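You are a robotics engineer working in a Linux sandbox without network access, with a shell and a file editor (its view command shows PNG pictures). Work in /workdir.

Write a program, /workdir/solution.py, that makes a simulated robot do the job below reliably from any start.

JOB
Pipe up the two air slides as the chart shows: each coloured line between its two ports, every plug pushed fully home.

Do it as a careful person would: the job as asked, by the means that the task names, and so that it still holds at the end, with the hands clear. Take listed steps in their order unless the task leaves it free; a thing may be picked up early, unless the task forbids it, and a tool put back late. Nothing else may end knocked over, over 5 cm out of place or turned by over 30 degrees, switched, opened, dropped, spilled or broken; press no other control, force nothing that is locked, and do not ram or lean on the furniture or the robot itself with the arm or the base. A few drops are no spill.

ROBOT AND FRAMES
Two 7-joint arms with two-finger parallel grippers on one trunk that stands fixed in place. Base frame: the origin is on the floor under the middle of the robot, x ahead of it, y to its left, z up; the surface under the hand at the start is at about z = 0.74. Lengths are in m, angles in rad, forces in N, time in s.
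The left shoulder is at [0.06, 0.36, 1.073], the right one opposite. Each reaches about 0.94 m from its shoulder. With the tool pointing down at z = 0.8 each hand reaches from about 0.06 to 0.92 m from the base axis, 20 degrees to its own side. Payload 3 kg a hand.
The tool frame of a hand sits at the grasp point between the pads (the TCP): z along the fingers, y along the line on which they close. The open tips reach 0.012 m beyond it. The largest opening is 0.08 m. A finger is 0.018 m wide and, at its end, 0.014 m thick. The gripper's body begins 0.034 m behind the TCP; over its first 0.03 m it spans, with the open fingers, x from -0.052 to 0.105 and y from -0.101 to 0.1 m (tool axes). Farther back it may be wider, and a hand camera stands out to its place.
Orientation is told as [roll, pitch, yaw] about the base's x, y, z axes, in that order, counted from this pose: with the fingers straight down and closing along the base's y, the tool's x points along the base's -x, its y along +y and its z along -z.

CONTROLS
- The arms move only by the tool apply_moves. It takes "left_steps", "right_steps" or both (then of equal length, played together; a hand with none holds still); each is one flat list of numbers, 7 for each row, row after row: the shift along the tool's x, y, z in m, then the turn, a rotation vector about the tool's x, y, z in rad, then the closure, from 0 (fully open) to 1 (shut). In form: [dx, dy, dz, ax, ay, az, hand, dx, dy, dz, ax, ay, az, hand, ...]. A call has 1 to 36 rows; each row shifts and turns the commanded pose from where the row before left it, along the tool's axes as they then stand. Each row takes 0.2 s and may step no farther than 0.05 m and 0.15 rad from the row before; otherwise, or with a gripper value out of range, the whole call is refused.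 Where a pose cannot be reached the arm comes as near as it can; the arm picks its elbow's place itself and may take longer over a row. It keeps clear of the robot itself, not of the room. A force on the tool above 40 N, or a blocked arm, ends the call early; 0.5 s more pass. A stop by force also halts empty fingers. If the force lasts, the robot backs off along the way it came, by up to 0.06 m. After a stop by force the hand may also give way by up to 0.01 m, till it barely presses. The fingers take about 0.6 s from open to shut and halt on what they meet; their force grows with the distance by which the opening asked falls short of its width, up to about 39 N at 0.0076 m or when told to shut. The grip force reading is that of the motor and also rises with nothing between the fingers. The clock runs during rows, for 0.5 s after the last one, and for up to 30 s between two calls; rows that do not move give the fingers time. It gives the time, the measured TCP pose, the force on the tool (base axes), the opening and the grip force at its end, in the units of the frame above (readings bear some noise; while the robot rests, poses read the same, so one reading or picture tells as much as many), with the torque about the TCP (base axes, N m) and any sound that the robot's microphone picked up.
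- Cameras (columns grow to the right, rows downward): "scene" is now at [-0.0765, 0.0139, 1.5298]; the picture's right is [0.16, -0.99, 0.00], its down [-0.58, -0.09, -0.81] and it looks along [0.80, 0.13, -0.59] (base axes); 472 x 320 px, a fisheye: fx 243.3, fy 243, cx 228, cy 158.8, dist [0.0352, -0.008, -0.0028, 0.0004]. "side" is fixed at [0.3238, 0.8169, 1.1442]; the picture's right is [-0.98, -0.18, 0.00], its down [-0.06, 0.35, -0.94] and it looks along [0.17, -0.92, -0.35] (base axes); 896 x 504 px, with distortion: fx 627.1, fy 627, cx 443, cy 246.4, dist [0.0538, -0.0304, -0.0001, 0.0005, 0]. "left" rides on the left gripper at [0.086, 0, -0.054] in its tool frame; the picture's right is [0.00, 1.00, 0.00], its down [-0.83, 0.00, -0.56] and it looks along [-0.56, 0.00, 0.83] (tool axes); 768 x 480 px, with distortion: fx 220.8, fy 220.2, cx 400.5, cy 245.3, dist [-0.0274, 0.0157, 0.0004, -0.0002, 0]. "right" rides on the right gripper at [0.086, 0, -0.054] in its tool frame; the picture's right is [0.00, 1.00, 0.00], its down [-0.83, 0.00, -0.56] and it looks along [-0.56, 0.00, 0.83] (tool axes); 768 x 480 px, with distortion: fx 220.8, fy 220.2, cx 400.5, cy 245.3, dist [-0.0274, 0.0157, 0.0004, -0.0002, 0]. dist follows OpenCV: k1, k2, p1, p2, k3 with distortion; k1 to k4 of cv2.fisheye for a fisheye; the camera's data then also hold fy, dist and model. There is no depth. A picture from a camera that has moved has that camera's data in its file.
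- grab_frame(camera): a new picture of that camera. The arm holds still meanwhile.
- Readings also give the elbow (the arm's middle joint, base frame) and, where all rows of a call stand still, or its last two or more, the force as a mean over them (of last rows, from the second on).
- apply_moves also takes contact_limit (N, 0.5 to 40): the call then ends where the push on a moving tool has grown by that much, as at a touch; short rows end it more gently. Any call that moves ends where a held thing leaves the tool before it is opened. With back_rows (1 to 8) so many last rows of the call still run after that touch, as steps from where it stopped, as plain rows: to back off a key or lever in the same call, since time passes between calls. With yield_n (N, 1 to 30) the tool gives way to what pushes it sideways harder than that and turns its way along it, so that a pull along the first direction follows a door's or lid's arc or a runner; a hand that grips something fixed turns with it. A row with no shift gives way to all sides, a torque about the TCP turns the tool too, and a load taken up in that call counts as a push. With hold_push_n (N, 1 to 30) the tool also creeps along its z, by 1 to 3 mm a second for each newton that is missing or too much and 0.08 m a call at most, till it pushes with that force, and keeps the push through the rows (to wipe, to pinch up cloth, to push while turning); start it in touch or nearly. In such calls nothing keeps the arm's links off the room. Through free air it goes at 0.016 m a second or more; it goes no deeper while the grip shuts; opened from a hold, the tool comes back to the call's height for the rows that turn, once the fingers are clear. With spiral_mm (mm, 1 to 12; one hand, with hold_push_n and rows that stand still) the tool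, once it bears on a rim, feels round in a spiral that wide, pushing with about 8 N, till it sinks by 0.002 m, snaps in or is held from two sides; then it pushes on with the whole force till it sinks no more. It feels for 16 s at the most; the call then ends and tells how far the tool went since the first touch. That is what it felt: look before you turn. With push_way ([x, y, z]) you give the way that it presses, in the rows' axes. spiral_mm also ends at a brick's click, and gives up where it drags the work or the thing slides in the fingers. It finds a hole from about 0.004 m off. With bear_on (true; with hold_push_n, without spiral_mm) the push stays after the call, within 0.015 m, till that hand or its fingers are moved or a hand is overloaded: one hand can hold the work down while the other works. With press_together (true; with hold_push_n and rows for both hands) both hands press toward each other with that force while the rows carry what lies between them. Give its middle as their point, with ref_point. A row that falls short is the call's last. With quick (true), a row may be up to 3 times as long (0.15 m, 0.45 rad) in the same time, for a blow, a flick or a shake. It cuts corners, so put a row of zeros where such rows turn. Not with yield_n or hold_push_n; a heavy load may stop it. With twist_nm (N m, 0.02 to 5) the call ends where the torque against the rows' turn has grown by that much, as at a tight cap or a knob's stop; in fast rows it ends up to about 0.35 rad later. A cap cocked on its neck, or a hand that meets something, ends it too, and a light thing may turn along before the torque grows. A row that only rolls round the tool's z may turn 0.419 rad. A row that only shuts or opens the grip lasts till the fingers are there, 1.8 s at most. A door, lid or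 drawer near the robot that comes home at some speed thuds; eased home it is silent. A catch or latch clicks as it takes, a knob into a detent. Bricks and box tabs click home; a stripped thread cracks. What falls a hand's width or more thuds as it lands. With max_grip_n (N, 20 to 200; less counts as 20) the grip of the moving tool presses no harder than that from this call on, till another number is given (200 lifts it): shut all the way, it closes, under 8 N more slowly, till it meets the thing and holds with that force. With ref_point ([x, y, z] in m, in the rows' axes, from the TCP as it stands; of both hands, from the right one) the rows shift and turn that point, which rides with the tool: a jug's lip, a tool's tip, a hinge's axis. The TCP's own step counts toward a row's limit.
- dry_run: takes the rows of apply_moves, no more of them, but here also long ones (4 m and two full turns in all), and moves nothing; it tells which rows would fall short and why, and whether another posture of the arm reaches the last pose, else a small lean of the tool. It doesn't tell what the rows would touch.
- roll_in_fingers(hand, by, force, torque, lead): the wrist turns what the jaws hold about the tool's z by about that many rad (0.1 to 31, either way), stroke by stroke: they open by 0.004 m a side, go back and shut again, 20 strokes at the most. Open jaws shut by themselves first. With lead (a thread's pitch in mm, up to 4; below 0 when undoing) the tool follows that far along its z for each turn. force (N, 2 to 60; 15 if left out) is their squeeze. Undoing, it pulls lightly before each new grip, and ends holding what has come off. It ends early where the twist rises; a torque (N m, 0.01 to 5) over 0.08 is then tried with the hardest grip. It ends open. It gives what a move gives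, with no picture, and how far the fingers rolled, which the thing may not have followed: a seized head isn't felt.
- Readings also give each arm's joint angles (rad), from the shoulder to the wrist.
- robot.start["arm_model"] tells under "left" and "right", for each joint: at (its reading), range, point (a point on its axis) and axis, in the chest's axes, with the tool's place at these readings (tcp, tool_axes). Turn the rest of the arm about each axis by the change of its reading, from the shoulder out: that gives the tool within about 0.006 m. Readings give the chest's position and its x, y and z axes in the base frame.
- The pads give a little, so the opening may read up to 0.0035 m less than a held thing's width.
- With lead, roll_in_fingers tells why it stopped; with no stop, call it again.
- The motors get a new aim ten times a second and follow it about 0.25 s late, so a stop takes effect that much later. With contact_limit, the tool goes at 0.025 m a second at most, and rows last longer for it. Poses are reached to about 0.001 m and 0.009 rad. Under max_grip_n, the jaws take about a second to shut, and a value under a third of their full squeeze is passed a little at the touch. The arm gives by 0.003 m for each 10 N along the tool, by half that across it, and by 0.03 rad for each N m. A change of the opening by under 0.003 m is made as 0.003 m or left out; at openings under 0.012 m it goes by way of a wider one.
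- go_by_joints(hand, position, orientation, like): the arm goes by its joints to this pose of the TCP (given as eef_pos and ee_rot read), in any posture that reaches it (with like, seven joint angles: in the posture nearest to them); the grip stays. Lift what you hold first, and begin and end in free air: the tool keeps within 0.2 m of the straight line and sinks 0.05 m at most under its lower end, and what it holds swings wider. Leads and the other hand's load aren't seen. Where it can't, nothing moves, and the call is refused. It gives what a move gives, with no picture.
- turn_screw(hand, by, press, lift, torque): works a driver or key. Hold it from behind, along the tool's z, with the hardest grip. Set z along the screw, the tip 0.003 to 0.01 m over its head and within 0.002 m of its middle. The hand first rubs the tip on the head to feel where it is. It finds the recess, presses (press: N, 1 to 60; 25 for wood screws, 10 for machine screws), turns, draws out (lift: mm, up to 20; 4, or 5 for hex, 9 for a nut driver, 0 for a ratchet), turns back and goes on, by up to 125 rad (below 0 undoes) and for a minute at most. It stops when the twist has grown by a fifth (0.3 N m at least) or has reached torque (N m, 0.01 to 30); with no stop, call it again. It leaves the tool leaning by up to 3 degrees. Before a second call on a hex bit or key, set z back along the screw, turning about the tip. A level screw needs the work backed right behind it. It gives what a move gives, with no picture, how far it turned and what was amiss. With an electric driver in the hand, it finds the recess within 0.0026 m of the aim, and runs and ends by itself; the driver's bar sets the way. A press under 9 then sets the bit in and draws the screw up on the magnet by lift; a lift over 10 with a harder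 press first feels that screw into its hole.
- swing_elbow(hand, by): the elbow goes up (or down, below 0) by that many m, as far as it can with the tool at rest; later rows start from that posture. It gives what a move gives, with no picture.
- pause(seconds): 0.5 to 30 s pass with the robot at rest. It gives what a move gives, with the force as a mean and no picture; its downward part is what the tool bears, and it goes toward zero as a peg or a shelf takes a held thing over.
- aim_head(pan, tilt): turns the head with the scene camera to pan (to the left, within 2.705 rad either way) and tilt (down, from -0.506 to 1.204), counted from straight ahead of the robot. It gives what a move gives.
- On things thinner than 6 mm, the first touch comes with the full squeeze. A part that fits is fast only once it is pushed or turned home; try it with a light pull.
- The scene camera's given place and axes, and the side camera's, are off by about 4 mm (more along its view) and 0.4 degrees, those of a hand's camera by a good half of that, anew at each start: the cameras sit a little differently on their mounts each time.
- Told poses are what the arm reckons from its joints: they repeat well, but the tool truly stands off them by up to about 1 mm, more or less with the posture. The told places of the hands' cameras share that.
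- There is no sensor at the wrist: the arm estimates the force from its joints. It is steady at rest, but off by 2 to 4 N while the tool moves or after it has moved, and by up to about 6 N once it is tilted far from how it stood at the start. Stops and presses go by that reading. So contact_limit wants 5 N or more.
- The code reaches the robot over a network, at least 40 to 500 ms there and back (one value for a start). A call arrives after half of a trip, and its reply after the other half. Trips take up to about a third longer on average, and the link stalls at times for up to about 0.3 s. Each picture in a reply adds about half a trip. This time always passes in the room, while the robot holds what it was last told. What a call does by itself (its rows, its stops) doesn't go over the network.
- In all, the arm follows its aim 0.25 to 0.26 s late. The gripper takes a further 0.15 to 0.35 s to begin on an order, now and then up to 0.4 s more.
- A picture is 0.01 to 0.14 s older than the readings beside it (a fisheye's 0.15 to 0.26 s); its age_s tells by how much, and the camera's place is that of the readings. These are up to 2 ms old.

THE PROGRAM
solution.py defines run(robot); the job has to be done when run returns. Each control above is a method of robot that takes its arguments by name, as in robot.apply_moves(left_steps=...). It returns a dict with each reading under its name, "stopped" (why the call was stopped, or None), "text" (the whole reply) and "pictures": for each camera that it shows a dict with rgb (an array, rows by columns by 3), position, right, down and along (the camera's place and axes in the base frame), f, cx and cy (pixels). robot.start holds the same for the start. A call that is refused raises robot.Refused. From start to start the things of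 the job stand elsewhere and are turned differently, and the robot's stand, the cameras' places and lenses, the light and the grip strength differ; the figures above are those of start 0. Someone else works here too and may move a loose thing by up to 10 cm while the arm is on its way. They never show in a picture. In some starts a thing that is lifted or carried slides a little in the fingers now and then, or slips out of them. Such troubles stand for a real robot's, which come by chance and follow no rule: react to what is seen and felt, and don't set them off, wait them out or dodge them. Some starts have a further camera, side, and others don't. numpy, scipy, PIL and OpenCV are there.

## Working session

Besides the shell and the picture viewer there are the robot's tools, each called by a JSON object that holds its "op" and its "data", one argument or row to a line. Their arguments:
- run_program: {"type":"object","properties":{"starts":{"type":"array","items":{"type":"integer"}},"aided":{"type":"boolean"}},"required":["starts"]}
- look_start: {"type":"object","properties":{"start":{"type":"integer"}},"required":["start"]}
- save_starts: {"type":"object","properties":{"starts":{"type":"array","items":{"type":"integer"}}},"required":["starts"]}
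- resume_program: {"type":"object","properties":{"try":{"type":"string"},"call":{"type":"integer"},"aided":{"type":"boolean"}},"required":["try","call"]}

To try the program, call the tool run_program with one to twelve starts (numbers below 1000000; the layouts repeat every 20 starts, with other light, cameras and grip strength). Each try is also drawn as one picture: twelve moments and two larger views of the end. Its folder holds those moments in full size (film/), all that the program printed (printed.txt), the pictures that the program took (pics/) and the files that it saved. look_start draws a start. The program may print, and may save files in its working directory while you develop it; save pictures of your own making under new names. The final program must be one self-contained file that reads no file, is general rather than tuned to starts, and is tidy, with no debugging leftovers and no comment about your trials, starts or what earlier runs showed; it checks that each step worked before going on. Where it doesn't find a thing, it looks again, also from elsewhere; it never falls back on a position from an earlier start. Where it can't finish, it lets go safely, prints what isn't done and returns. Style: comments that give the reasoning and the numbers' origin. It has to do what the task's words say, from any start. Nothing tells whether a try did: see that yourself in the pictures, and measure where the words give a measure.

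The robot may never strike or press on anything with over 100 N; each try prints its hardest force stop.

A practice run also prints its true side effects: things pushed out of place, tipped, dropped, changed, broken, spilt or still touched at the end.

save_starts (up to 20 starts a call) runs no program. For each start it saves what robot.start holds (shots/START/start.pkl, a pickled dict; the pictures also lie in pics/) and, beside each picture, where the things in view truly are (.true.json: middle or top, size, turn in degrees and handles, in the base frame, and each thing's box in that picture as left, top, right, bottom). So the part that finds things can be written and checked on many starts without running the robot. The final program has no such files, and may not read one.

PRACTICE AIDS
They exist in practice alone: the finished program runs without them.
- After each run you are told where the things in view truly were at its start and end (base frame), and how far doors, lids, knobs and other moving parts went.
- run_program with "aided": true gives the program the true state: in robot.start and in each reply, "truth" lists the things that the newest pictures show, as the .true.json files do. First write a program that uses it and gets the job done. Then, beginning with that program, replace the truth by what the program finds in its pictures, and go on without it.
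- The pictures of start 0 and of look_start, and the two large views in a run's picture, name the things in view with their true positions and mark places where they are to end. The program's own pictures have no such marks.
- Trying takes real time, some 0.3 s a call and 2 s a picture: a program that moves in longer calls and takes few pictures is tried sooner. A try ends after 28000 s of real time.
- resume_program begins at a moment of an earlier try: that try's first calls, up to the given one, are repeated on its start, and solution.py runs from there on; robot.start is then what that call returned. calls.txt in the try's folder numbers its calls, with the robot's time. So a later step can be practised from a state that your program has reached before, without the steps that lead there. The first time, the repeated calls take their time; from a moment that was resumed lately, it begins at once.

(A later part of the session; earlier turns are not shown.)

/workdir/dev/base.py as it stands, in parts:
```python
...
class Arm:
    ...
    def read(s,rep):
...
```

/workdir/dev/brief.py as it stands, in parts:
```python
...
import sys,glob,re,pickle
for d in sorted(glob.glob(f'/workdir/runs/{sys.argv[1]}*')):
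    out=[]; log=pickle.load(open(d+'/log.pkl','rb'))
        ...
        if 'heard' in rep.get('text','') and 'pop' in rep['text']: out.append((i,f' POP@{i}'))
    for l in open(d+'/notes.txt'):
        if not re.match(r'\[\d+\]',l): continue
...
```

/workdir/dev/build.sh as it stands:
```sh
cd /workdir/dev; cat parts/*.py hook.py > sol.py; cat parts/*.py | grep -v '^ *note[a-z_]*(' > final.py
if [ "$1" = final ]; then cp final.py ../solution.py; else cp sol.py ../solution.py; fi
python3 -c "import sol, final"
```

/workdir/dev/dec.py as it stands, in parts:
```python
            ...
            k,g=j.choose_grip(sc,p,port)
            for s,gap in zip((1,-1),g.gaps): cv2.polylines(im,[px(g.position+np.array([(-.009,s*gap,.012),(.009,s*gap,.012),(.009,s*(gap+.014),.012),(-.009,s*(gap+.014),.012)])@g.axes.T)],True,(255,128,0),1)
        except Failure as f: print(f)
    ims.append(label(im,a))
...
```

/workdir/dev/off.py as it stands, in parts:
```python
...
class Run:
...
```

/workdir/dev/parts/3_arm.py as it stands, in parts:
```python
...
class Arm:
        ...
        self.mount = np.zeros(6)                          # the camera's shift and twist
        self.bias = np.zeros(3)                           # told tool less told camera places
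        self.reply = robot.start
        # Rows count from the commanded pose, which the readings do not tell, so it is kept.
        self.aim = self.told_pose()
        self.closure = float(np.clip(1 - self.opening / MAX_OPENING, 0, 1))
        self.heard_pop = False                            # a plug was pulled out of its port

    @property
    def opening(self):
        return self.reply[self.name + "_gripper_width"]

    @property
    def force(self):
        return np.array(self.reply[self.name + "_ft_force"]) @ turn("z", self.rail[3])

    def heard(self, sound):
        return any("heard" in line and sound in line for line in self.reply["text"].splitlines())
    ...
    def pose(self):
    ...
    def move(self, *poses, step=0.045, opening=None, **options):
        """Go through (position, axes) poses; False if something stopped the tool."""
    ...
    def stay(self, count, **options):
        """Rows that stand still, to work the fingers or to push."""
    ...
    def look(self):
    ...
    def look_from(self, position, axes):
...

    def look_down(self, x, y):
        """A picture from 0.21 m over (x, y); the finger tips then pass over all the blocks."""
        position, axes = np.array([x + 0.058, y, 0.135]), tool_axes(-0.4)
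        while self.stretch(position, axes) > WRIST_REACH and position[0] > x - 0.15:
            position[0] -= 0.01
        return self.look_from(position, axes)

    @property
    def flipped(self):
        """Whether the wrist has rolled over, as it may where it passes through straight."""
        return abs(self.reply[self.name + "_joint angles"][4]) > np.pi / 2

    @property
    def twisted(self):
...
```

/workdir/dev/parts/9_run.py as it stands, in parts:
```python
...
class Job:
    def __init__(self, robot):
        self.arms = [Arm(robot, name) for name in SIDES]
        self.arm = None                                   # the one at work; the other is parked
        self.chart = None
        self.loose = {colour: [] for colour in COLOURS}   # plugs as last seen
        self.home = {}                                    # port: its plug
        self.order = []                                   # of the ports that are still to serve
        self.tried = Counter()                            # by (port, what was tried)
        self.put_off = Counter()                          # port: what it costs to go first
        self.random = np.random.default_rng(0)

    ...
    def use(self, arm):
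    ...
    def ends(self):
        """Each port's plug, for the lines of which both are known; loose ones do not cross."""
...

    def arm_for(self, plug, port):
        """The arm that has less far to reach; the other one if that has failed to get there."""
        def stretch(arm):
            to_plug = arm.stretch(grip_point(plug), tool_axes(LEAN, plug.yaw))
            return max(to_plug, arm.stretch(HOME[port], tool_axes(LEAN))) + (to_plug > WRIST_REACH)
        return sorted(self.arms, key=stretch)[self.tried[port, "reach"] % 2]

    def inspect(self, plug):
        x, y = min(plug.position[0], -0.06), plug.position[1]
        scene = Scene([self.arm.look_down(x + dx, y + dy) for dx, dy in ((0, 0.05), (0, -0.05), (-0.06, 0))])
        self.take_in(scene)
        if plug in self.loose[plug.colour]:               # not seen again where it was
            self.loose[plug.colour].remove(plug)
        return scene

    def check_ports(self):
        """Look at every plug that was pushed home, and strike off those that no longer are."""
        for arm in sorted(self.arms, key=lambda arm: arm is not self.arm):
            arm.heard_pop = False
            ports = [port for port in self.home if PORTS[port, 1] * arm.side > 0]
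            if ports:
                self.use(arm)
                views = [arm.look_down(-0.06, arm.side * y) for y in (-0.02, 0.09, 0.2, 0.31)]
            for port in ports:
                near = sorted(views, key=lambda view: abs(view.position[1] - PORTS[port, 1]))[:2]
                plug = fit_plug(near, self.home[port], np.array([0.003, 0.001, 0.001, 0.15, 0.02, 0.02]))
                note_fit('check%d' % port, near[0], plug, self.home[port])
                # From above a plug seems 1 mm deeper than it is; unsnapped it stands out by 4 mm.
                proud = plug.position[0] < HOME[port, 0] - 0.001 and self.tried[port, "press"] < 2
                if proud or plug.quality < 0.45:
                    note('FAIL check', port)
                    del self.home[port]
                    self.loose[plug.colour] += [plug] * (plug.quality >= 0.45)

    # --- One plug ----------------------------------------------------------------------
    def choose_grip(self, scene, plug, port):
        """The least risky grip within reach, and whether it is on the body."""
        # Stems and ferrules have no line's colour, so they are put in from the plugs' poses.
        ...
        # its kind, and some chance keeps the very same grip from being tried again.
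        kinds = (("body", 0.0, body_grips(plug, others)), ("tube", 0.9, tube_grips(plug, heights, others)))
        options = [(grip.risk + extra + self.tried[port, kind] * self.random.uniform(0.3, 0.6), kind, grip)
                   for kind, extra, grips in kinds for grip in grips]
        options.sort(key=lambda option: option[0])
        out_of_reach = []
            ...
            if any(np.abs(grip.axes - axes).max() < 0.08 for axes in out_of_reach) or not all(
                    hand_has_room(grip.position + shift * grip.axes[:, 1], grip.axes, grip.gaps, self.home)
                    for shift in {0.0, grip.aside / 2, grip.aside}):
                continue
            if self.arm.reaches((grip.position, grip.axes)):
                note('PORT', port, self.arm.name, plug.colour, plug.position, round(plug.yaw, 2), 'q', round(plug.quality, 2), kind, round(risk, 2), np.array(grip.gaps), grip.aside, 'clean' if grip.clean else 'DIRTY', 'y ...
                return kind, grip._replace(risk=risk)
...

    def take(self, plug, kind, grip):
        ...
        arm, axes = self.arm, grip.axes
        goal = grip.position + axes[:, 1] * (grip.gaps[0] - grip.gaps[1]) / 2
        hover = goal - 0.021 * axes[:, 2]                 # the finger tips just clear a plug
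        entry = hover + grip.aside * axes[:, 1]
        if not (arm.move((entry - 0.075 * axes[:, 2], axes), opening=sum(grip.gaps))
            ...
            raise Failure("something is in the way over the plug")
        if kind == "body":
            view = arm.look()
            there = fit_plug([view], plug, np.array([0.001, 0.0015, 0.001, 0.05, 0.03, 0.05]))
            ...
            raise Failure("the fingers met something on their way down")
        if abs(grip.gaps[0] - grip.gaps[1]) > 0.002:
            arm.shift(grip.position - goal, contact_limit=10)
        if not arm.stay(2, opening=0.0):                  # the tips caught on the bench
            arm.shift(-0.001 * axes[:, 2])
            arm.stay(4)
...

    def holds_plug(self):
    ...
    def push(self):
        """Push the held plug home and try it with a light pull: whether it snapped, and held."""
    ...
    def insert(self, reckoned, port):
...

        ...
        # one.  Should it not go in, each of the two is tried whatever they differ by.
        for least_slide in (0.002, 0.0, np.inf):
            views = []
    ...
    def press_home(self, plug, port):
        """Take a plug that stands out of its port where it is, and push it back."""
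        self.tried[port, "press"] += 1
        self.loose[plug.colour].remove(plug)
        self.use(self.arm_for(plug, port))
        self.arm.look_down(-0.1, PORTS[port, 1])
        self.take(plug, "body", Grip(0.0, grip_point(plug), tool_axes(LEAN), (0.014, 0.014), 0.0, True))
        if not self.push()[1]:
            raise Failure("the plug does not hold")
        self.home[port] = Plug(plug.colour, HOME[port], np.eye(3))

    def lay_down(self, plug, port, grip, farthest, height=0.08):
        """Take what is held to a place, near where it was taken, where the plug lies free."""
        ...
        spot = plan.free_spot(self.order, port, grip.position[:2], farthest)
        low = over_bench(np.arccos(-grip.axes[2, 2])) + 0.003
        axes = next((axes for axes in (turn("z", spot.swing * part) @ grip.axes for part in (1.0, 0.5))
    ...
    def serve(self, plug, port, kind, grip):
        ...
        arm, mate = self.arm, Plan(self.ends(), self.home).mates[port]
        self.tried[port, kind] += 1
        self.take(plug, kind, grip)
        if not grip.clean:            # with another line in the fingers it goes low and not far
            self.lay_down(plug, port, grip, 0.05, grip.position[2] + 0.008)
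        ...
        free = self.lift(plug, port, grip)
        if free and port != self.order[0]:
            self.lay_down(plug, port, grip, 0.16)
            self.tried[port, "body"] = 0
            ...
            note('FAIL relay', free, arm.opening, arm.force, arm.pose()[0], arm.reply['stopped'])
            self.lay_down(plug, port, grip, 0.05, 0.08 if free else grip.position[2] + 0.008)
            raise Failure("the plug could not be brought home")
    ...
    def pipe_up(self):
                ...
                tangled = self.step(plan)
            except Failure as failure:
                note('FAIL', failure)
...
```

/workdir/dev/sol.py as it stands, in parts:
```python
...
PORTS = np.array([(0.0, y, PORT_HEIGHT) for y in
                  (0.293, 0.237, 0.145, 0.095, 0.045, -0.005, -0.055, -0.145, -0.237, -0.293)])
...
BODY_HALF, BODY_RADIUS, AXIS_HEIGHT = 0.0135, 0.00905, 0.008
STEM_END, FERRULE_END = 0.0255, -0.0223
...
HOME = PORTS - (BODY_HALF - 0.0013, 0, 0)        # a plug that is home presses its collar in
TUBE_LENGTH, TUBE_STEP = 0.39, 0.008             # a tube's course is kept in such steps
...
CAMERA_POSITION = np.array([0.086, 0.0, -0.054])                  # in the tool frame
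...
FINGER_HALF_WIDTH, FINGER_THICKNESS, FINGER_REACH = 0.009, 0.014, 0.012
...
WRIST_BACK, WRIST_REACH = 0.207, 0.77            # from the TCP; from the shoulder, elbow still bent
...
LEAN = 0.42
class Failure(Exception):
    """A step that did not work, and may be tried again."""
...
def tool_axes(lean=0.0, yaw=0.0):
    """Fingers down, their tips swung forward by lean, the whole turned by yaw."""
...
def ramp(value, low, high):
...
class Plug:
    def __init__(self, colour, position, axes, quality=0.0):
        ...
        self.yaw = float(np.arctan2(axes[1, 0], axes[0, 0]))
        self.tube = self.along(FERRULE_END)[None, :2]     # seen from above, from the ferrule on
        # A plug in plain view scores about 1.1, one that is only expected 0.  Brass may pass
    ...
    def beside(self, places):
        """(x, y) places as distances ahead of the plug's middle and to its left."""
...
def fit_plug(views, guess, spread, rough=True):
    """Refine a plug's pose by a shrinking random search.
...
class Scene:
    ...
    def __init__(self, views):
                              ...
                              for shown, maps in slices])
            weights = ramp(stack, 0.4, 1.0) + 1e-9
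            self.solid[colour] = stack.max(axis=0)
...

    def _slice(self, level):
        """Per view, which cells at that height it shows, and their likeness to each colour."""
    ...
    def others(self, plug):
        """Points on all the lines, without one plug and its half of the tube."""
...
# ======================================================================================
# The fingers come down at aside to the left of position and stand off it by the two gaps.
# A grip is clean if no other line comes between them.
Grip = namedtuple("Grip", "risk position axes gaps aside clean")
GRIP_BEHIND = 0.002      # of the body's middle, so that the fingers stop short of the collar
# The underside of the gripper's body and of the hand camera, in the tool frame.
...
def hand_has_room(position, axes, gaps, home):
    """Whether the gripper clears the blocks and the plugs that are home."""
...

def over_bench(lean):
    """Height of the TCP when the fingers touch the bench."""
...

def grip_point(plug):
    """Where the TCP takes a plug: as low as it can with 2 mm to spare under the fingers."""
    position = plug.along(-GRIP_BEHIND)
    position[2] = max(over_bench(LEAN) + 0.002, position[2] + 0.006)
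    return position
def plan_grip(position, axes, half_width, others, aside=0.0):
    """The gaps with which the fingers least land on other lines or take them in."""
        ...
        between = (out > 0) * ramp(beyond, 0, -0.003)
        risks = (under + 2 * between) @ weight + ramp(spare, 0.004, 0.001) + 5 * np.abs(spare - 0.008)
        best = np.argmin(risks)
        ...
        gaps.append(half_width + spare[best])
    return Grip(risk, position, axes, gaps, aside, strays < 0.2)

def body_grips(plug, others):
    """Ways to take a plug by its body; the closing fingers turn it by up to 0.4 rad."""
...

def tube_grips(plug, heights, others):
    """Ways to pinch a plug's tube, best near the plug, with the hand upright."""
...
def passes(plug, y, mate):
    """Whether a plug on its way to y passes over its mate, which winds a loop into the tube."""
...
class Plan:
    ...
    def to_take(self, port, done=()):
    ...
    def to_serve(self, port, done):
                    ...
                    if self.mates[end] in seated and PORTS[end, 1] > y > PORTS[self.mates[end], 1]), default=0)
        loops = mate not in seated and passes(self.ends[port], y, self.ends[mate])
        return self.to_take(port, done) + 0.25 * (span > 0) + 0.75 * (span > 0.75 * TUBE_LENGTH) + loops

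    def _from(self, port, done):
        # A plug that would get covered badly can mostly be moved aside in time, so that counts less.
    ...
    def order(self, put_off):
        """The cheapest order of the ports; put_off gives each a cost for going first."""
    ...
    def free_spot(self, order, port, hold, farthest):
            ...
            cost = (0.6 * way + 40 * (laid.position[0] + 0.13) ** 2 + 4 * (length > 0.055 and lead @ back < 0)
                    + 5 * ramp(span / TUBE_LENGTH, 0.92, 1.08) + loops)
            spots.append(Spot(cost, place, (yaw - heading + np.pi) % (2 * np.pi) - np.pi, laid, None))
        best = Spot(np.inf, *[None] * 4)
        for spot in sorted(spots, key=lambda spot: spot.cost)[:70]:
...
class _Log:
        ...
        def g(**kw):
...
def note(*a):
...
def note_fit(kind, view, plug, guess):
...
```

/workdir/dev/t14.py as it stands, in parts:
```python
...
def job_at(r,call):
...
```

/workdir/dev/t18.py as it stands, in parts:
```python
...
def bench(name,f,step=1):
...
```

View /workdir/dev/a.png

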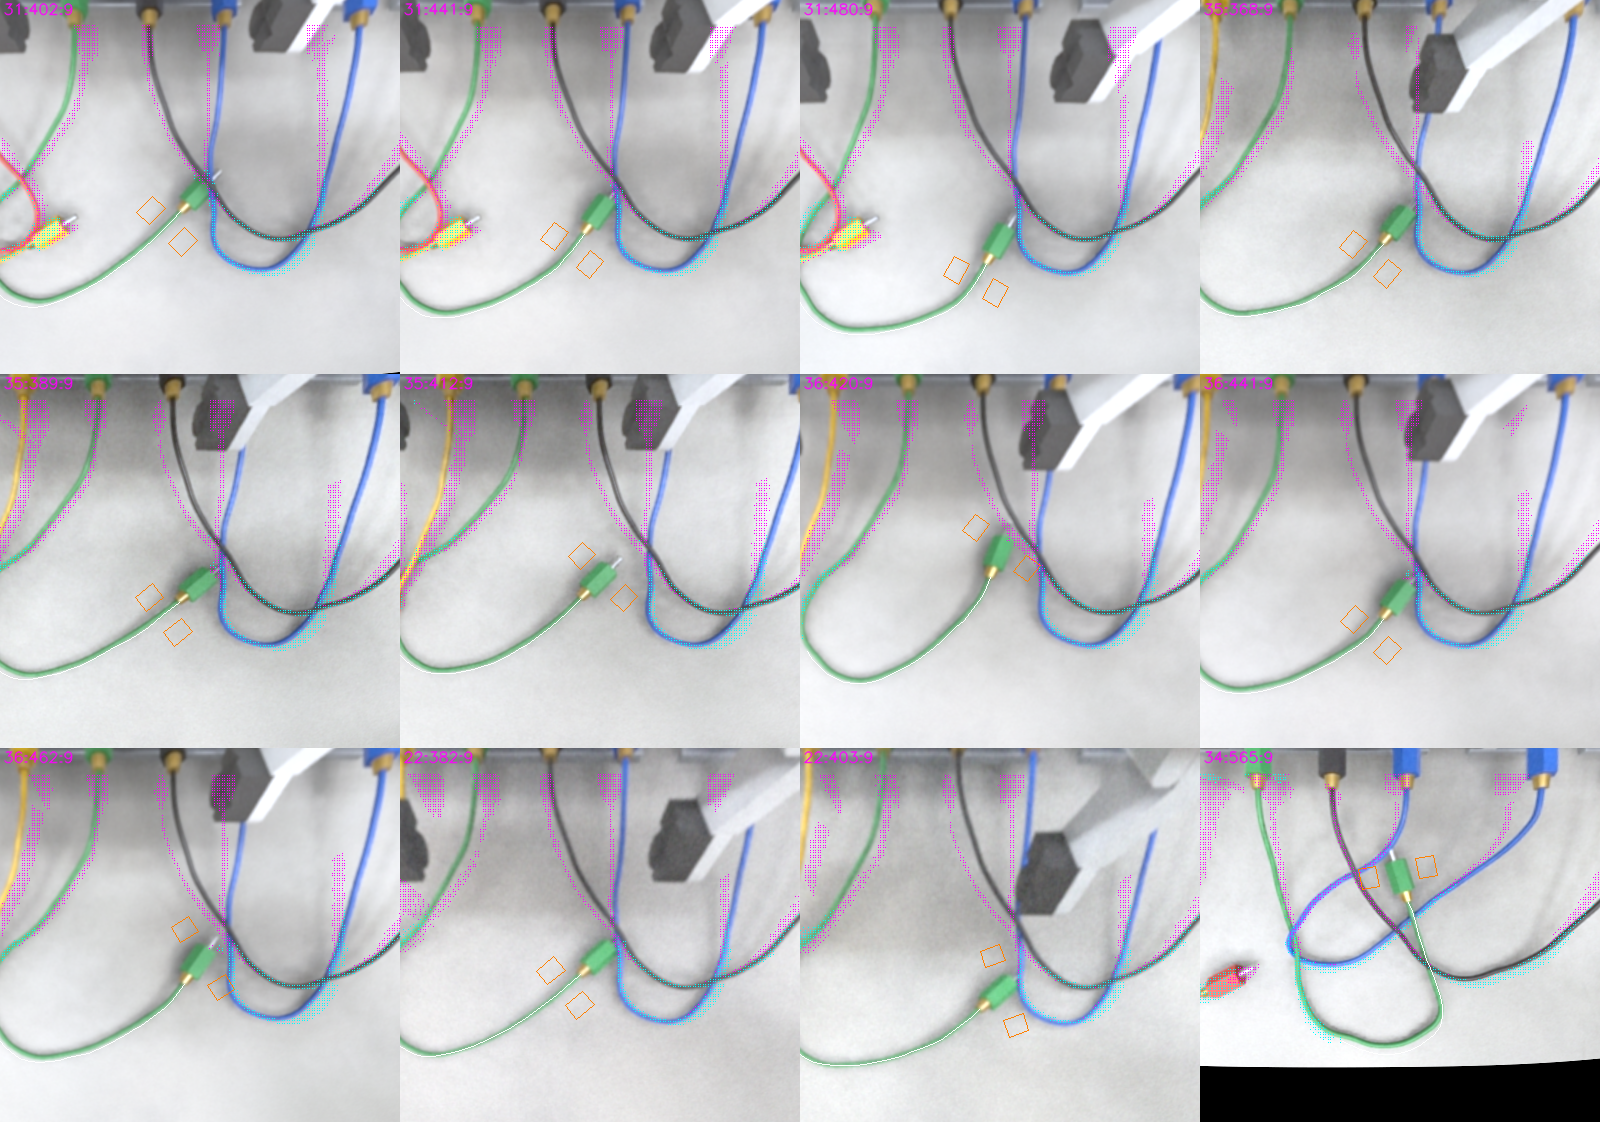

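```bash
cd /workdir/dev; cat > t22.py <<'EOF'
from t14 import *
import re,sys
sol.note=lambda *a:None
for d in sorted(glob.glob('/workdir/runs/'+sys.argv[1]+'*')):
    r=Run(d.split('/')[-1]); out=[]; last=None
    for l in open(d+'/notes.txt'):
        if 'PORT' in l and ('tube' in l or 'DIRTY' in l):
            c=int(l[1:l.index(']')]); port=int(l.split()[2]); j,sc=job_at(r,c); p=j.ends()[port]
            key=(port,)+tuple(p.position.round(2))
            if key in (last or ()): continue
            last=(last or ())+(key,)
            o=sc.others(p); o=o[np.linalg.norm(o-p.position,axis=1)<0.15]
            gs=[g for g in body_grips(p,o) if all(hand_has_room(g.position+s*g.axes[:,1],g.axes,g.gaps,j.home) for s in {0,g.aside})]
            out.append('%d@%d %s'%(port,c,'noroom' if not gs else '%.1f/%.1f'%(min(g.risk for g in gs),min([g.risk for g in gs if g.clean],default=9))))
    print(d[-2:],', '.join(out))
EOF
python3 t22.py 010; python3 t22.py 009
```

```text
22 5@52 0.5/9.0, 5@334 1.3/9.0, 9@343 1.4/1.4
28 3@311 1.2/9.0
30 5@345 1.2/9.0, 5@383 0.8/1.3, 3@499 3.1/9.0
31 9@384 3.7/9.0, 3@393 2.6/9.0, 9@423 1.9/9.0, 3@520 noroom
32 5@203 2.8/9.0, 2@418 7.4/9.0, 3@427 noroom, 3@491 noroom
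34 7@454 0.0/0.0, 2@535 1.2/9.0
35 9@368 2.0/9.0, 9@389 1.4/1.4
36 9@420 0.5/0.5, 9@441 1.9/9.0
38 5@391 2.4/9.0, 5@460 2.2/9.0
39 3@226 2.4/2.4
46 6@253 4.3/4.3, 3@262 1.1/1.1, 4@350 noroom, 4@453 noroom, 4@545 noroom, 4@567 noroom
57 6@261 4.3/9.0, 4@332 0.9/9.0, 9@585 2.0/9.0, 9@611 2.2/9.0
20 4@408 1.7/1.7
21 6@105 1.1/1.5
23 2@162 1.0/9.0
26 6@200 4.1/4.1, 5@207 10.8/9.0, 4@272 noroom, 5@298 10.7/9.0, 6@311 3.0/3.2, 4@489 noroom, 7@604 noroom
27 9@392 1.5/1.5
29 5@176 2.5/9.0, 5@304 4.9/9.0
33 6@359 noroom, 6@377 3.2/9.0, 5@778 noroom
37 4@227 3.9/9.0, 3@289 2.1/9.0, 9@316 1.3/2.1
```

```bash
cd /workdir/dev; cp -r parts parts_010; cat > ed.py <<'EOF'
class F:
    def __init__(s,p): s.p='/workdir/dev/parts/'+p+'.py'; s.s=open(s.p).read()
    def rep(s,a,b):
        assert s.s.count(a)==1,(s.s.count(a),a); s.s=s.s.replace(a,b)
    def between(s,a,b,new):
        i=s.s.index(a); j=s.s.index(b,i); s.s=s.s[:i]+new+s.s[j:]
    def __enter__(s): return s
    def __exit__(s,t,*a):
        if t is None: open(s.p,'w').write(s.s)
EOF
python3 - <<'EOF'
from ed import F
with F('3_arm') as f:
    f.between("    def look_down(","    @property\n    def flipped",'''    def look_down(self, x, y):
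        """A picture from 0.22 m over (x, y); the finger tips then pass over all the blocks.

        Where the arm is too short, the camera stays back and looks ahead instead.
        """
        for back in np.arange(0.0, 0.15, 0.01):
            axes = tool_axes(-0.4 * ramp(back, 0.08, 0.0))
            position = (x - back, y, 0.218) - axes @ CAMERA_POSITION
            if self.stretch(position, axes) < WRIST_REACH:
                break
        return self.look_from(position, axes)

''')
with F('6_plugs') as f:
    f.between("            weights = ramp(stack, 0.4, 1.0)","    def _slice(",'''            weights = ndimage.uniform_filter(ramp(stack, 0.4, 1.0), (1, 3, 3))
            self.solid[colour] = stack.max(axis=0)
            self.height[colour] = np.tensordot(levels, weights, 1) / (weights.sum(axis=0) + 1e-3)

''')
with F('7_plan') as f:
    f.between("# The fingers come down at aside","GRIP_BEHIND =",'''# The open fingers stand off position by the two gaps.  To get past other lines they come in
# at aside to its left, land at ahead of it, and slide there along the plug.  A grip is clean
# if no other line comes between them.
Grip = namedtuple("Grip", "risk position axes gaps clean aside ahead", defaults=(True, 0.0, 0.0))
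''')
    f.rep("risks = (under + 2 * between) @ weight","risks = (0.8 * under + 2 * between) @ weight")
    f.rep("Grip(risk, position, axes, gaps, aside, strays < 0.2)","Grip(risk, position, axes, gaps, strays < 0.2, aside)")
    f.between("def over_bench(lean):","def grip_point(",'''def over_bench(axes):
    """Height of the TCP when the fingers touch the bench."""
    return np.abs(axes[2]) @ (FINGER_HALF_WIDTH, 0, FINGER_REACH)


''')
    f.rep("over_bench(LEAN) + 0.002","over_bench(tool_axes(LEAN)) + 0.002")
    f.between("def tube_grips(","# =====",'''def sliding_grips(plug, others):
    """Ways to land astride the tube or the stem and to shove other tubes off on the way to the body."""
    along, across = plug.beside(others[:, :2]).T
    # A tube across the plug may take it along, and one on the bench may wedge under a finger.
    weight = np.where(np.abs(across) < BODY_RADIUS, 0.3 + 0.7 * (others[:, 2] < 0.022),
                      (np.abs(across) < 0.03) * (0.05 + 0.35 * (others[:, 2] < 0.011))) / 20
    for ahead in (-0.05, -0.04, -0.03, -0.02, 0.02, 0.03, 0.04):
        position = grip_point(plug)
        grip = plan_grip(position + ahead * plug.heading, tool_axes(LEAN, plug.yaw), BODY_RADIUS, others)
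        swept = np.abs(along - ahead / 2 + np.sign(ahead) * FINGER_HALF_WIDTH) < abs(ahead) / 2
        yield grip._replace(risk=grip.risk + weight @ swept + 0.1 + 4 * abs(ahead), position=position, ahead=ahead)


def tube_grips(plug, heights, others):
    """Ways to pinch a plug's tube: best near the plug, square to it and with the hand upright."""
    for index in range(2, min(len(plug.tube) - 1, 20)):
        dx, dy = plug.tube[index - 1] - plug.tube[index + 1]
        for lean, off, aside in itertools.product((0.0, LEAN), (0.0, -0.4, 0.4, -0.8, 0.8), (0.0, -0.03, 0.03)):
            axes = tool_axes(lean, (np.arctan2(dy, dx) + off + np.pi / 2) % np.pi - np.pi / 2)
            position = np.array([*plug.tube[index], max(heights[index] - 0.002, over_bench(axes) + 0.001)])
            grip = plan_grip(position, axes, 0.003 + 0.011 * abs(np.tan(off)), others, aside)
            yield grip._replace(risk=grip.risk + 0.5 * (lean + abs(off)) + 6 * abs(aside) + 6 * index * TUBE_STEP)


''')
    f.between("        loops = mate not in seated and passes(self.ends[port], y","    def _from(",'''        cost = self.to_take(port, done) + 0.25 * (span > 0) + 0.75 * (span > 0.75 * TUBE_LENGTH)
        if mate not in seated:      # a mate that is pulled taut lies sideways, and cannot be laid better
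            cost += passes(self.ends[port], y, self.ends[mate])
            cost += ramp(np.linalg.norm(self.ends[mate].position - HOME[port]) / TUBE_LENGTH, 0.75, 0.85)
        return cost

''')
    f.rep('''                    + 5 * ramp(span / TUBE_LENGTH, 0.92, 1.08) + loops)
''','''                    + 5 * ramp(span / TUBE_LENGTH, 0.92, 1.08) + loops
                    + ramp(abs(laid.position[1] - PORTS[port, 1]), 0.3, 0.5))     # the port's arm must reach it
''')
with F('6_plugs') as f:
    f.rep('''        self.tube = self.along(FERRULE_END)[None, :2] ''','''        self.heading = np.array([np.cos(self.yaw), np.sin(self.yaw), 0.0])
        self.tube = self.along(FERRULE_END)[None, :2] ''')
with F('9_run') as f:
    f.between("    def arm_for(","    def inspect(",'''    def arm_for(self, plug, port):
        """The arm that has less far to reach; if both do reach, they take turns at failing to."""
        def stretch(arm):
            to_plug = arm.stretch(grip_point(plug), tool_axes(LEAN, plug.yaw))
            return max(to_plug, arm.stretch(HOME[port], tool_axes(LEAN))) + (to_plug > WRIST_REACH)
        near, far = sorted(self.arms, key=stretch)
        return far if self.tried[port, "reach"] % 2 and stretch(far) < 1 else near

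''')
    f.rep("((0, 0.05), (0, -0.05), (-0.06, 0))","((0, 0.07), (-0.07, 0), (0, -0.07), (0, 0))")
    f.between("    def check_ports(self):","    # --- One plug",'''    def check_ports(self):
        """Look at every plug that was pushed home; those in doubt count as loose in their ports."""
        for arm in sorted(self.arms, key=lambda arm: arm is not self.arm):
            arm.heard_pop = False
            ports = [port for port in self.home if PORTS[port, 1] * arm.side > 0]
            if ports:
                self.use(arm)
                views = [arm.look_down(-0.06, arm.side * y) for y in (-0.02, 0.09, 0.2, 0.31)]
            for port in ports:
                near = sorted(views, key=lambda view: abs(view.position[1] - PORTS[port, 1]))[:2]
                plug = fit_plug(near, self.home[port], np.array([0.003, 0.001, 0.001, 0.15, 0.02, 0.02]))
                note_fit('check%d' % port, near[0], plug, self.home[port])
                # From above a plug seems 1 mm deeper than it is; unsnapped it stands out by 4 mm.
                proud, seen = plug.position[0] < HOME[port, 0] - 0.001, plug.quality > 0.55
                if (proud or not seen) and port not in self.felt:
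                    note('FAIL check', port)
                    expected = self.home.pop(port)
                    self.loose[plug.colour].append(plug if seen else expected)

''')
    f.rep('''        kinds = (("body", 0.0, body_grips(plug, others)), ("tube", 0.9, tube_grips(plug, heights, others)))
        options = [(grip.risk + extra + self.tried[port, kind] * self.random.uniform(0.3, 0.6), kind, grip)
''','''        kinds = (("body", 0.0, body_grips(plug, others)), ("body", 0.0, sliding_grips(plug, others)),
                 ("tube", 1.0, tube_grips(plug, heights, others)))
        options = [(grip.risk + extra + 0.4 * (not grip.clean)
                    + self.tried[port, kind] * self.random.uniform(0.3, 0.6), kind, grip)
''')
    f.rep('''                    hand_has_room(grip.position + shift * grip.axes[:, 1], grip.axes, grip.gaps, self.home)
                    for shift in {0.0, grip.aside / 2, grip.aside}):''','''                    hand_has_room(grip.position + part * (grip.aside * grip.axes[:, 1] + grip.ahead * plug.heading),
                                  grip.axes, grip.gaps, self.home) for part in (0.0, 0.5, 1.0)):''')
    f.rep("np.array(grip.gaps), grip.aside,","np.array(grip.gaps), grip.aside, 'ahead', grip.ahead,")
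    f.between("        goal = grip.position + axes[:, 1]","        entry = hover",'''        goal = grip.position + axes[:, 1] * (grip.gaps[0] - grip.gaps[1]) / 2 + grip.ahead * plug.heading
        hover = goal - 0.021 * axes[:, 2]                 # the finger tips just clear a plug
''')
    f.rep('''        if kind == "body":
            view = arm.look()''','''        if kind == "body" and plug.quality:
            view = arm.look()''')
    f.between("        if abs(grip.gaps[0] - grip.gaps[1]) > 0.002:","        if not arm.stay(2, opening=0.0)",'''        if grip.ahead:
            goal = goal - grip.ahead * plug.heading
            if not arm.shift(-grip.ahead * plug.heading, step=0.004, contact_limit=7):
                note('slide stopped', arm.pose()[0] - goal, arm.force)
                arm.shift((0, 0, 0.002))                  # to ride over a tube that has wedged
                arm.move((goal + (0, 0, 0.002), axes), step=0.004, contact_limit=7)
        if abs(grip.gaps[0] - grip.gaps[1]) > 0.002:
            arm.shift(grip.position - goal, contact_limit=10)
''')
    f.rep("for least_slide in (0.002, 0.0, np.inf):","for least_slide in (0.004, 0.0, np.inf):")
    f.rep('''        self.tried[port, "press"] += 1
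''','')
    f.rep("Grip(0.0, grip_point(plug), tool_axes(LEAN), (0.014, 0.014), 0.0, True)","Grip(0.0, grip_point(plug), tool_axes(LEAN), (0.014, 0.014))")
    f.rep('''        if not self.push()[1]:
            raise Failure("the plug does not hold")
''','''        if not (self.holds_plug() and self.push()[1]):
            raise Failure("the plug does not hold")
        self.felt.add(port)
''')
    f.rep("low = over_bench(np.arccos(-grip.axes[2, 2])) + 0.003","low = over_bench(grip.axes) + 0.003")
    f.rep('''        self.tried[port, kind] += 1
''','''        self.tried[port, kind] += 1
        self.felt.clear()
''')
    f.rep('''        if free and port != self.order[0]:
''','''        if free and (port != self.order[0] or arm.stretch(HOME[port], tool_axes(LEAN)) > WRIST_REACH):
''')
    f.rep('''            self.lay_down(plug, port, grip, 0.05, 0.08 if''','''            self.tried[port, "reach"] += arm.flipped
            self.lay_down(plug, port, grip, 0.05, 0.08 if''')
    f.rep('''        self.order = []  ''','''        self.felt = set()                                 # ports whose plugs were just felt to be fast
        self.order = []  ''')
    f.rep("except Failure as failure:","except (Failure, ValueError) as failure:      # the latter from a fit with nothing to go on")
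EOF
sh build.sh; python3 - <<'EOF'
s=open('/workdir/dev/dec.py').read()
s=s.replace("px(g.position+np.array","px(g.position+g.ahead*p.heading+np.array").replace("        except Failure","            a+=' %s %.1f %s'%(k,g.risk,'' if g.clean else 'D')+(' ahead %.2f'%g.ahead if g.ahead else '')+(' aside' if g.aside else '')\n        except Failure")
open('/workdir/dev/dec.py','w').write(s)
EOF
python3 dec.py 28:311:3 30:345:5 31:384:9 31:393:3 32:203:5 35:368:9 38:391:5 39:226:3 46:253:6 46:357:4 46:545:4 57:307:6 >/dev/null
```

```text
(no output)
```

View /workdir/dev/a.png

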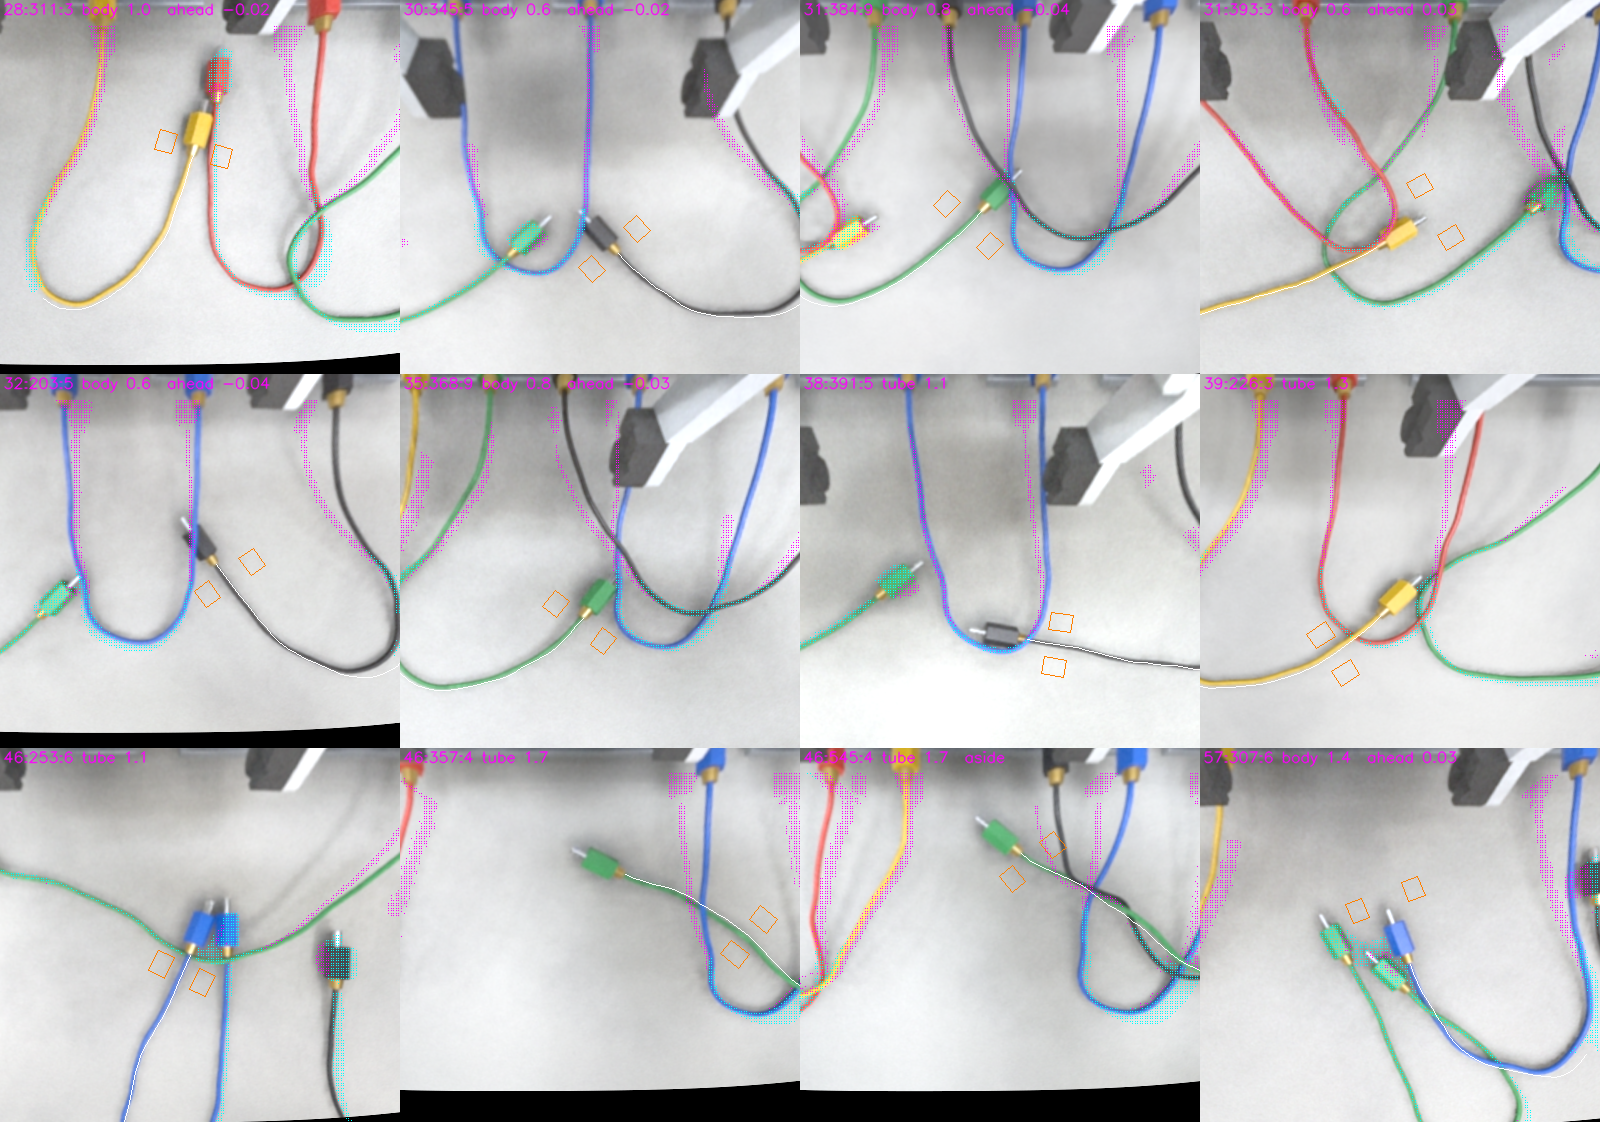

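```bash
cd /workdir/dev; ls; wc -l parts/*.py hook.py; cat build.sh
```

```text
a.png
b.png
base.py
brief.py
build.sh
cal0.pkl
calls.py
cam.py
collect_run.py
dec.py
drift.py
ed.py
final.py
held.pkl
held.py
heldset.py
hook.py
lay.pkl
mkheld.py
off.py
parts
parts_009
parts_010
qual.py
rs.py
scenes.png
seq.py
sol.py
t1.py
t10.py
t11.py
t12.py
t13.py
t14.py
t15.py
t16.py
t17.py
t18.py
t19.py
t2.py
t20.py
t21.py
t22.py
t3.py
t4.py
t5.py
t6.py
t7.py
t8.py
t9.py
wr0.png
wr1.png
   88 parts/1_head.py
   94 parts/2_view.py
  187 parts/3_arm.py
  112 parts/4_rail.py
   63 parts/5_chart.py
  281 parts/6_plugs.py
  256 parts/7_plan.py
  417 parts/9_run.py
   41 hook.py
 1539 total
cd /workdir/dev; cat parts/*.py hook.py > sol.py; cat parts/*.py | grep -v '^ *note[a-z_]*(' > final.py
if [ "$1" = final ]; then cp final.py ../solution.py; else cp sol.py ../solution.py; fi
python3 -c "import sol, final"
```

```bash
cd /workdir/dev; cat parts/0*.py parts/1*.py parts/2*.py
```

```text
"""Pipe up the two air slides as the chart shows.

The hand cameras find the row of ten ports, read the chart behind it and map the loose
lines.  The plugs are then taken one at a time, in an order that keeps the others
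uncovered, measured in the fingers, pushed home and tried with a light pull.

Once the ports are found, all places are in the rail frame: its origin lies on the bench
under the middle of the row, level with the ports' mouths; x points into the ports, y to
the left and z up.  Units are m, rad and N.
"""
import contextlib
import copy
import itertools
from collections import Counter, namedtuple
from functools import cached_property, lru_cache

import cv2
import numpy as np
from scipy import ndimage
from scipy.optimize import least_squares
from scipy.spatial import cKDTree
from scipy.spatial.transform import Rotation

# --- The parts, as measured in calibrated close-ups -----------------------------------
PORT_NAMES = ("slide A OPEN", "slide A SHUT", "valve 1", "valve 2", "valve 3", "valve 4",
              "valve P", "supply AIR", "slide B OPEN", "slide B SHUT")
PORT_HEIGHT = 0.046
PORTS = np.array([(0.0, y, PORT_HEIGHT) for y in
                  (0.293, 0.237, 0.145, 0.095, 0.045, -0.005, -0.055, -0.145, -0.237, -0.293)])
COLLAR_INNER, COLLAR_OUTER = 0.0045, 0.0085      # radii of a port's blue ring
# A plug is a hexagonal body with a stem in front and a brass ferrule behind.  Its pose is
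# that of the body's middle, with x toward the stem.
BODY_HALF, BODY_RADIUS, AXIS_HEIGHT = 0.0135, 0.00905, 0.008
STEM_END, FERRULE_END = 0.0255, -0.0223
FERRULE_RADII = (0.0045, 0.0057)
HOME = PORTS - (BODY_HALF - 0.0013, 0, 0)        # a plug that is home presses its collar in
TUBE_LENGTH, TUBE_STEP = 0.39, 0.008             # a tube's course is kept in such steps

# Hues (degrees) of the lines once the bench is balanced to grey; black goes by darkness.
HUES = {"yellow": 45.0, "red": 3.0, "green": 134.0, "blue": 223.0}
COLOURS = (*HUES, "black")

# --- The robot, from its description ---------------------------------------------------
BENCH_Z = 0.74                                   # rough; the ports tell it exactly
MAX_OPENING = 0.08
TOOL_DOWN = np.diag([-1.0, 1.0, -1.0])
CAMERA_POSITION = np.array([0.086, 0.0, -0.054])                  # in the tool frame
CAMERA_AXES = np.array([(0, 1, 0), (-0.8268, 0, -0.5625), (-0.5625, 0, 0.8268)]).T
PAD_MIDDLE = (0.0047, 0.0021)    # of a dark finger pad: outward of its face, beyond the TCP
FINGER_HALF_WIDTH, FINGER_THICKNESS, FINGER_REACH = 0.009, 0.014, 0.012
SHOULDER = np.array([0.06, 0.36, 1.073])         # the left one
WRIST_BACK, WRIST_REACH = 0.207, 0.77            # from the TCP; from the shoulder, elbow still bent
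SIDES = {"left": 1.0, "right": -1.0}
# Leaning back this far keeps the gripper's body off the solenoids and the regulator's knob
# at a port, and still keeps the hand camera 2 cm above the bench when a plug is picked up.
LEAN = 0.42


class Failure(Exception):
    """A step that did not work, and may be tried again."""


class Stuck(Exception):
    """The job cannot safely go on."""


def turn(axis, angle):
    return Rotation.from_euler(axis, angle).as_matrix()


def tool_axes(lean=0.0, yaw=0.0):
    """Fingers down, their tips swung forward by lean, the whole turned by yaw."""
    return turn("z", yaw) @ turn("y", -lean) @ TOOL_DOWN


def ramp(value, low, high):
    return np.clip((value - low) / (high - low), 0.0, 1.0)


def sample(image, pixels, outside=0.0):
    """Bilinear values of an image at an array of (column, row) places."""
    flat = np.clip(pixels, -1e4, 1e4).astype(np.float32).reshape(-1, 2)
    count = len(flat)
    flat = np.resize(flat, (count // 1024 + 1, 1024, 2))     # remap takes no long rows
    values = cv2.remap(image, flat, None, cv2.INTER_LINEAR, borderValue=outside)
    return values.reshape(-1, *image.shape[2:])[:count].reshape(pixels.shape[:-1] + image.shape[2:])


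# ======================================================================================
# Pictures
# ======================================================================================
class View:
    """One picture of a hand camera, placed by its arm's current calibration."""

    def __init__(self, arm, picture):
        self.arm = arm
        self.rgb = np.asarray(picture["rgb"])
        self.told_position = np.array(picture["position"], float)
        told = np.array([picture["right"], picture["down"], picture["along"]], float).T
        self.told_axes = Rotation.from_matrix(told).as_matrix()
        self.lens = np.array([[picture["f"], 0, picture["cx"]],
                              [0, picture.get("fy", picture["f"]), picture["cy"]], [0, 0, 1.0]])
        self.dist = np.array(picture.get("dist", np.zeros(5)), float)
        tool = self.told_axes @ CAMERA_AXES.T
        self.told_tool = self.told_position - tool @ CAMERA_POSITION, tool
        self.bias = arm.told_pose()[0] - self.told_tool[0]
        self.opening = arm.opening
        self.place()

    def place(self):
        shift, twist = self.arm.mount[:3], self.arm.mount[3:]
        self.position, self.axes = self.arm.to_rail(
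            self.told_position + self.arm.bias + self.told_axes @ shift,
            self.told_axes @ Rotation.from_rotvec(twist).as_matrix())
        self.tool = self.arm.to_rail(self.told_tool[0] + self.arm.bias, self.told_tool[1])

    def project(self, points):
        local = (np.asarray(points) - self.position) @ self.axes
        k1, k2, p1, p2, k3 = self.dist
        depth = np.maximum(local[..., 2], 1e-3)
        x, y = local[..., 0] / depth, local[..., 1] / depth
        r2 = np.minimum(x * x + y * y, 9.0)       # far outside the picture the lens model fails
        gain = 1 + r2 * (k1 + r2 * (k2 + r2 * k3))
        u = x * gain + 2 * p1 * x * y + p2 * (r2 + 2 * x * x)
        v = y * gain + p1 * (r2 + 2 * y * y) + 2 * p2 * x * y
        return np.stack([self.lens[0, 0] * u + self.lens[0, 2],
                         self.lens[1, 1] * v + self.lens[1, 2]], -1)

    def rays(self, pixels):
        flat = cv2.undistortPointsIter(np.asarray(pixels, float).reshape(-1, 1, 2), self.lens,
                                       self.dist, None, None, (cv2.TERM_CRITERIA_COUNT, 30, 0))
        return np.c_[flat.reshape(-1, 2), np.ones(len(flat))] @ self.axes.T

    def at_height(self, pixels, height):
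        """Where the pixels' rays come down to a height (very far off if they never do)."""
        rays = self.rays(pixels)
        return self.position + rays * (height - self.position[2]) / np.minimum(rays[:, 2:], -1e-3)

    @cached_property
    def unhidden(self):
        """1 where the picture shows the room, 0 where it shows the gripper itself."""
        position, axes = self.tool
        half = self.opening / 2
        parts = [list(itertools.product((-0.025, 0.025), (-0.12, 0.12), (-0.031, -0.08)))]
        for side in (-1, 1):                      # a finger thickens from 14 mm to 26 mm
            parts.append([(x, side * (half + y), z) for x in (-0.011, 0.011)
                          for y, z in ((-0.002, 0.014), (0.016, 0.014), (0.0, -0.04), (0.03, -0.04))])
        mask = np.ones(self.rgb.shape[:2], np.float32)
        for corners in parts:
            pixels = self.project(position + np.array(corners) @ axes.T)
            cv2.fillConvexPoly(mask, cv2.convexHull(pixels.astype(np.int32)), 0.0)
        return mask

    @cached_property
    def balanced(self):
        """The picture with the bench under the camera taken as white."""
        rows, columns = np.mgrid[4:self.rgb.shape[0]:8, 4:self.rgb.shape[1]:8].reshape(2, -1)
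        rays = self.rays(np.c_[columns, rows])
        steepness = -rays[:, 2] / np.linalg.norm(rays, axis=1)
        bench = steepness >= np.quantile(steepness, 0.75)
        white = np.median(self.rgb[rows[bench], columns[bench]], axis=0)
        return cv2.GaussianBlur((self.rgb / np.maximum(white, 1)).astype(np.float32), (0, 0), 0.6)

    @cached_property
    def tones(self):
        """The balanced picture with its shadows opened up, for finding edges."""
        return [np.sqrt(self.balanced)]

    @cached_property
    def maps(self):
        """For each colour, how much each pixel looks like it (0 to 1)."""
        hue, saturation, value = cv2.split(cv2.cvtColor(self.balanced, cv2.COLOR_RGB2HSV))
        vivid = ramp(saturation, 0.15, 0.5) * ramp(saturation * value, 0.04, 0.1)
        maps = {}
        for colour, middle in HUES.items():
            off = np.abs((hue - middle + 180) % 360 - 180)
            maps[colour] = vivid * ramp(off, 26.0, 16.0)
        around = cv2.morphologyEx(value, cv2.MORPH_CLOSE, np.ones((61, 61), np.uint8))
        maps["black"] = ramp(value / (around + 1e-3), 0.75, 0.4) * (1 - vivid)
        return {name: (image * self.unhidden).astype(np.float32) for name, image in maps.items()}

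cat: 'parts/0*.py': No such file or directory
```

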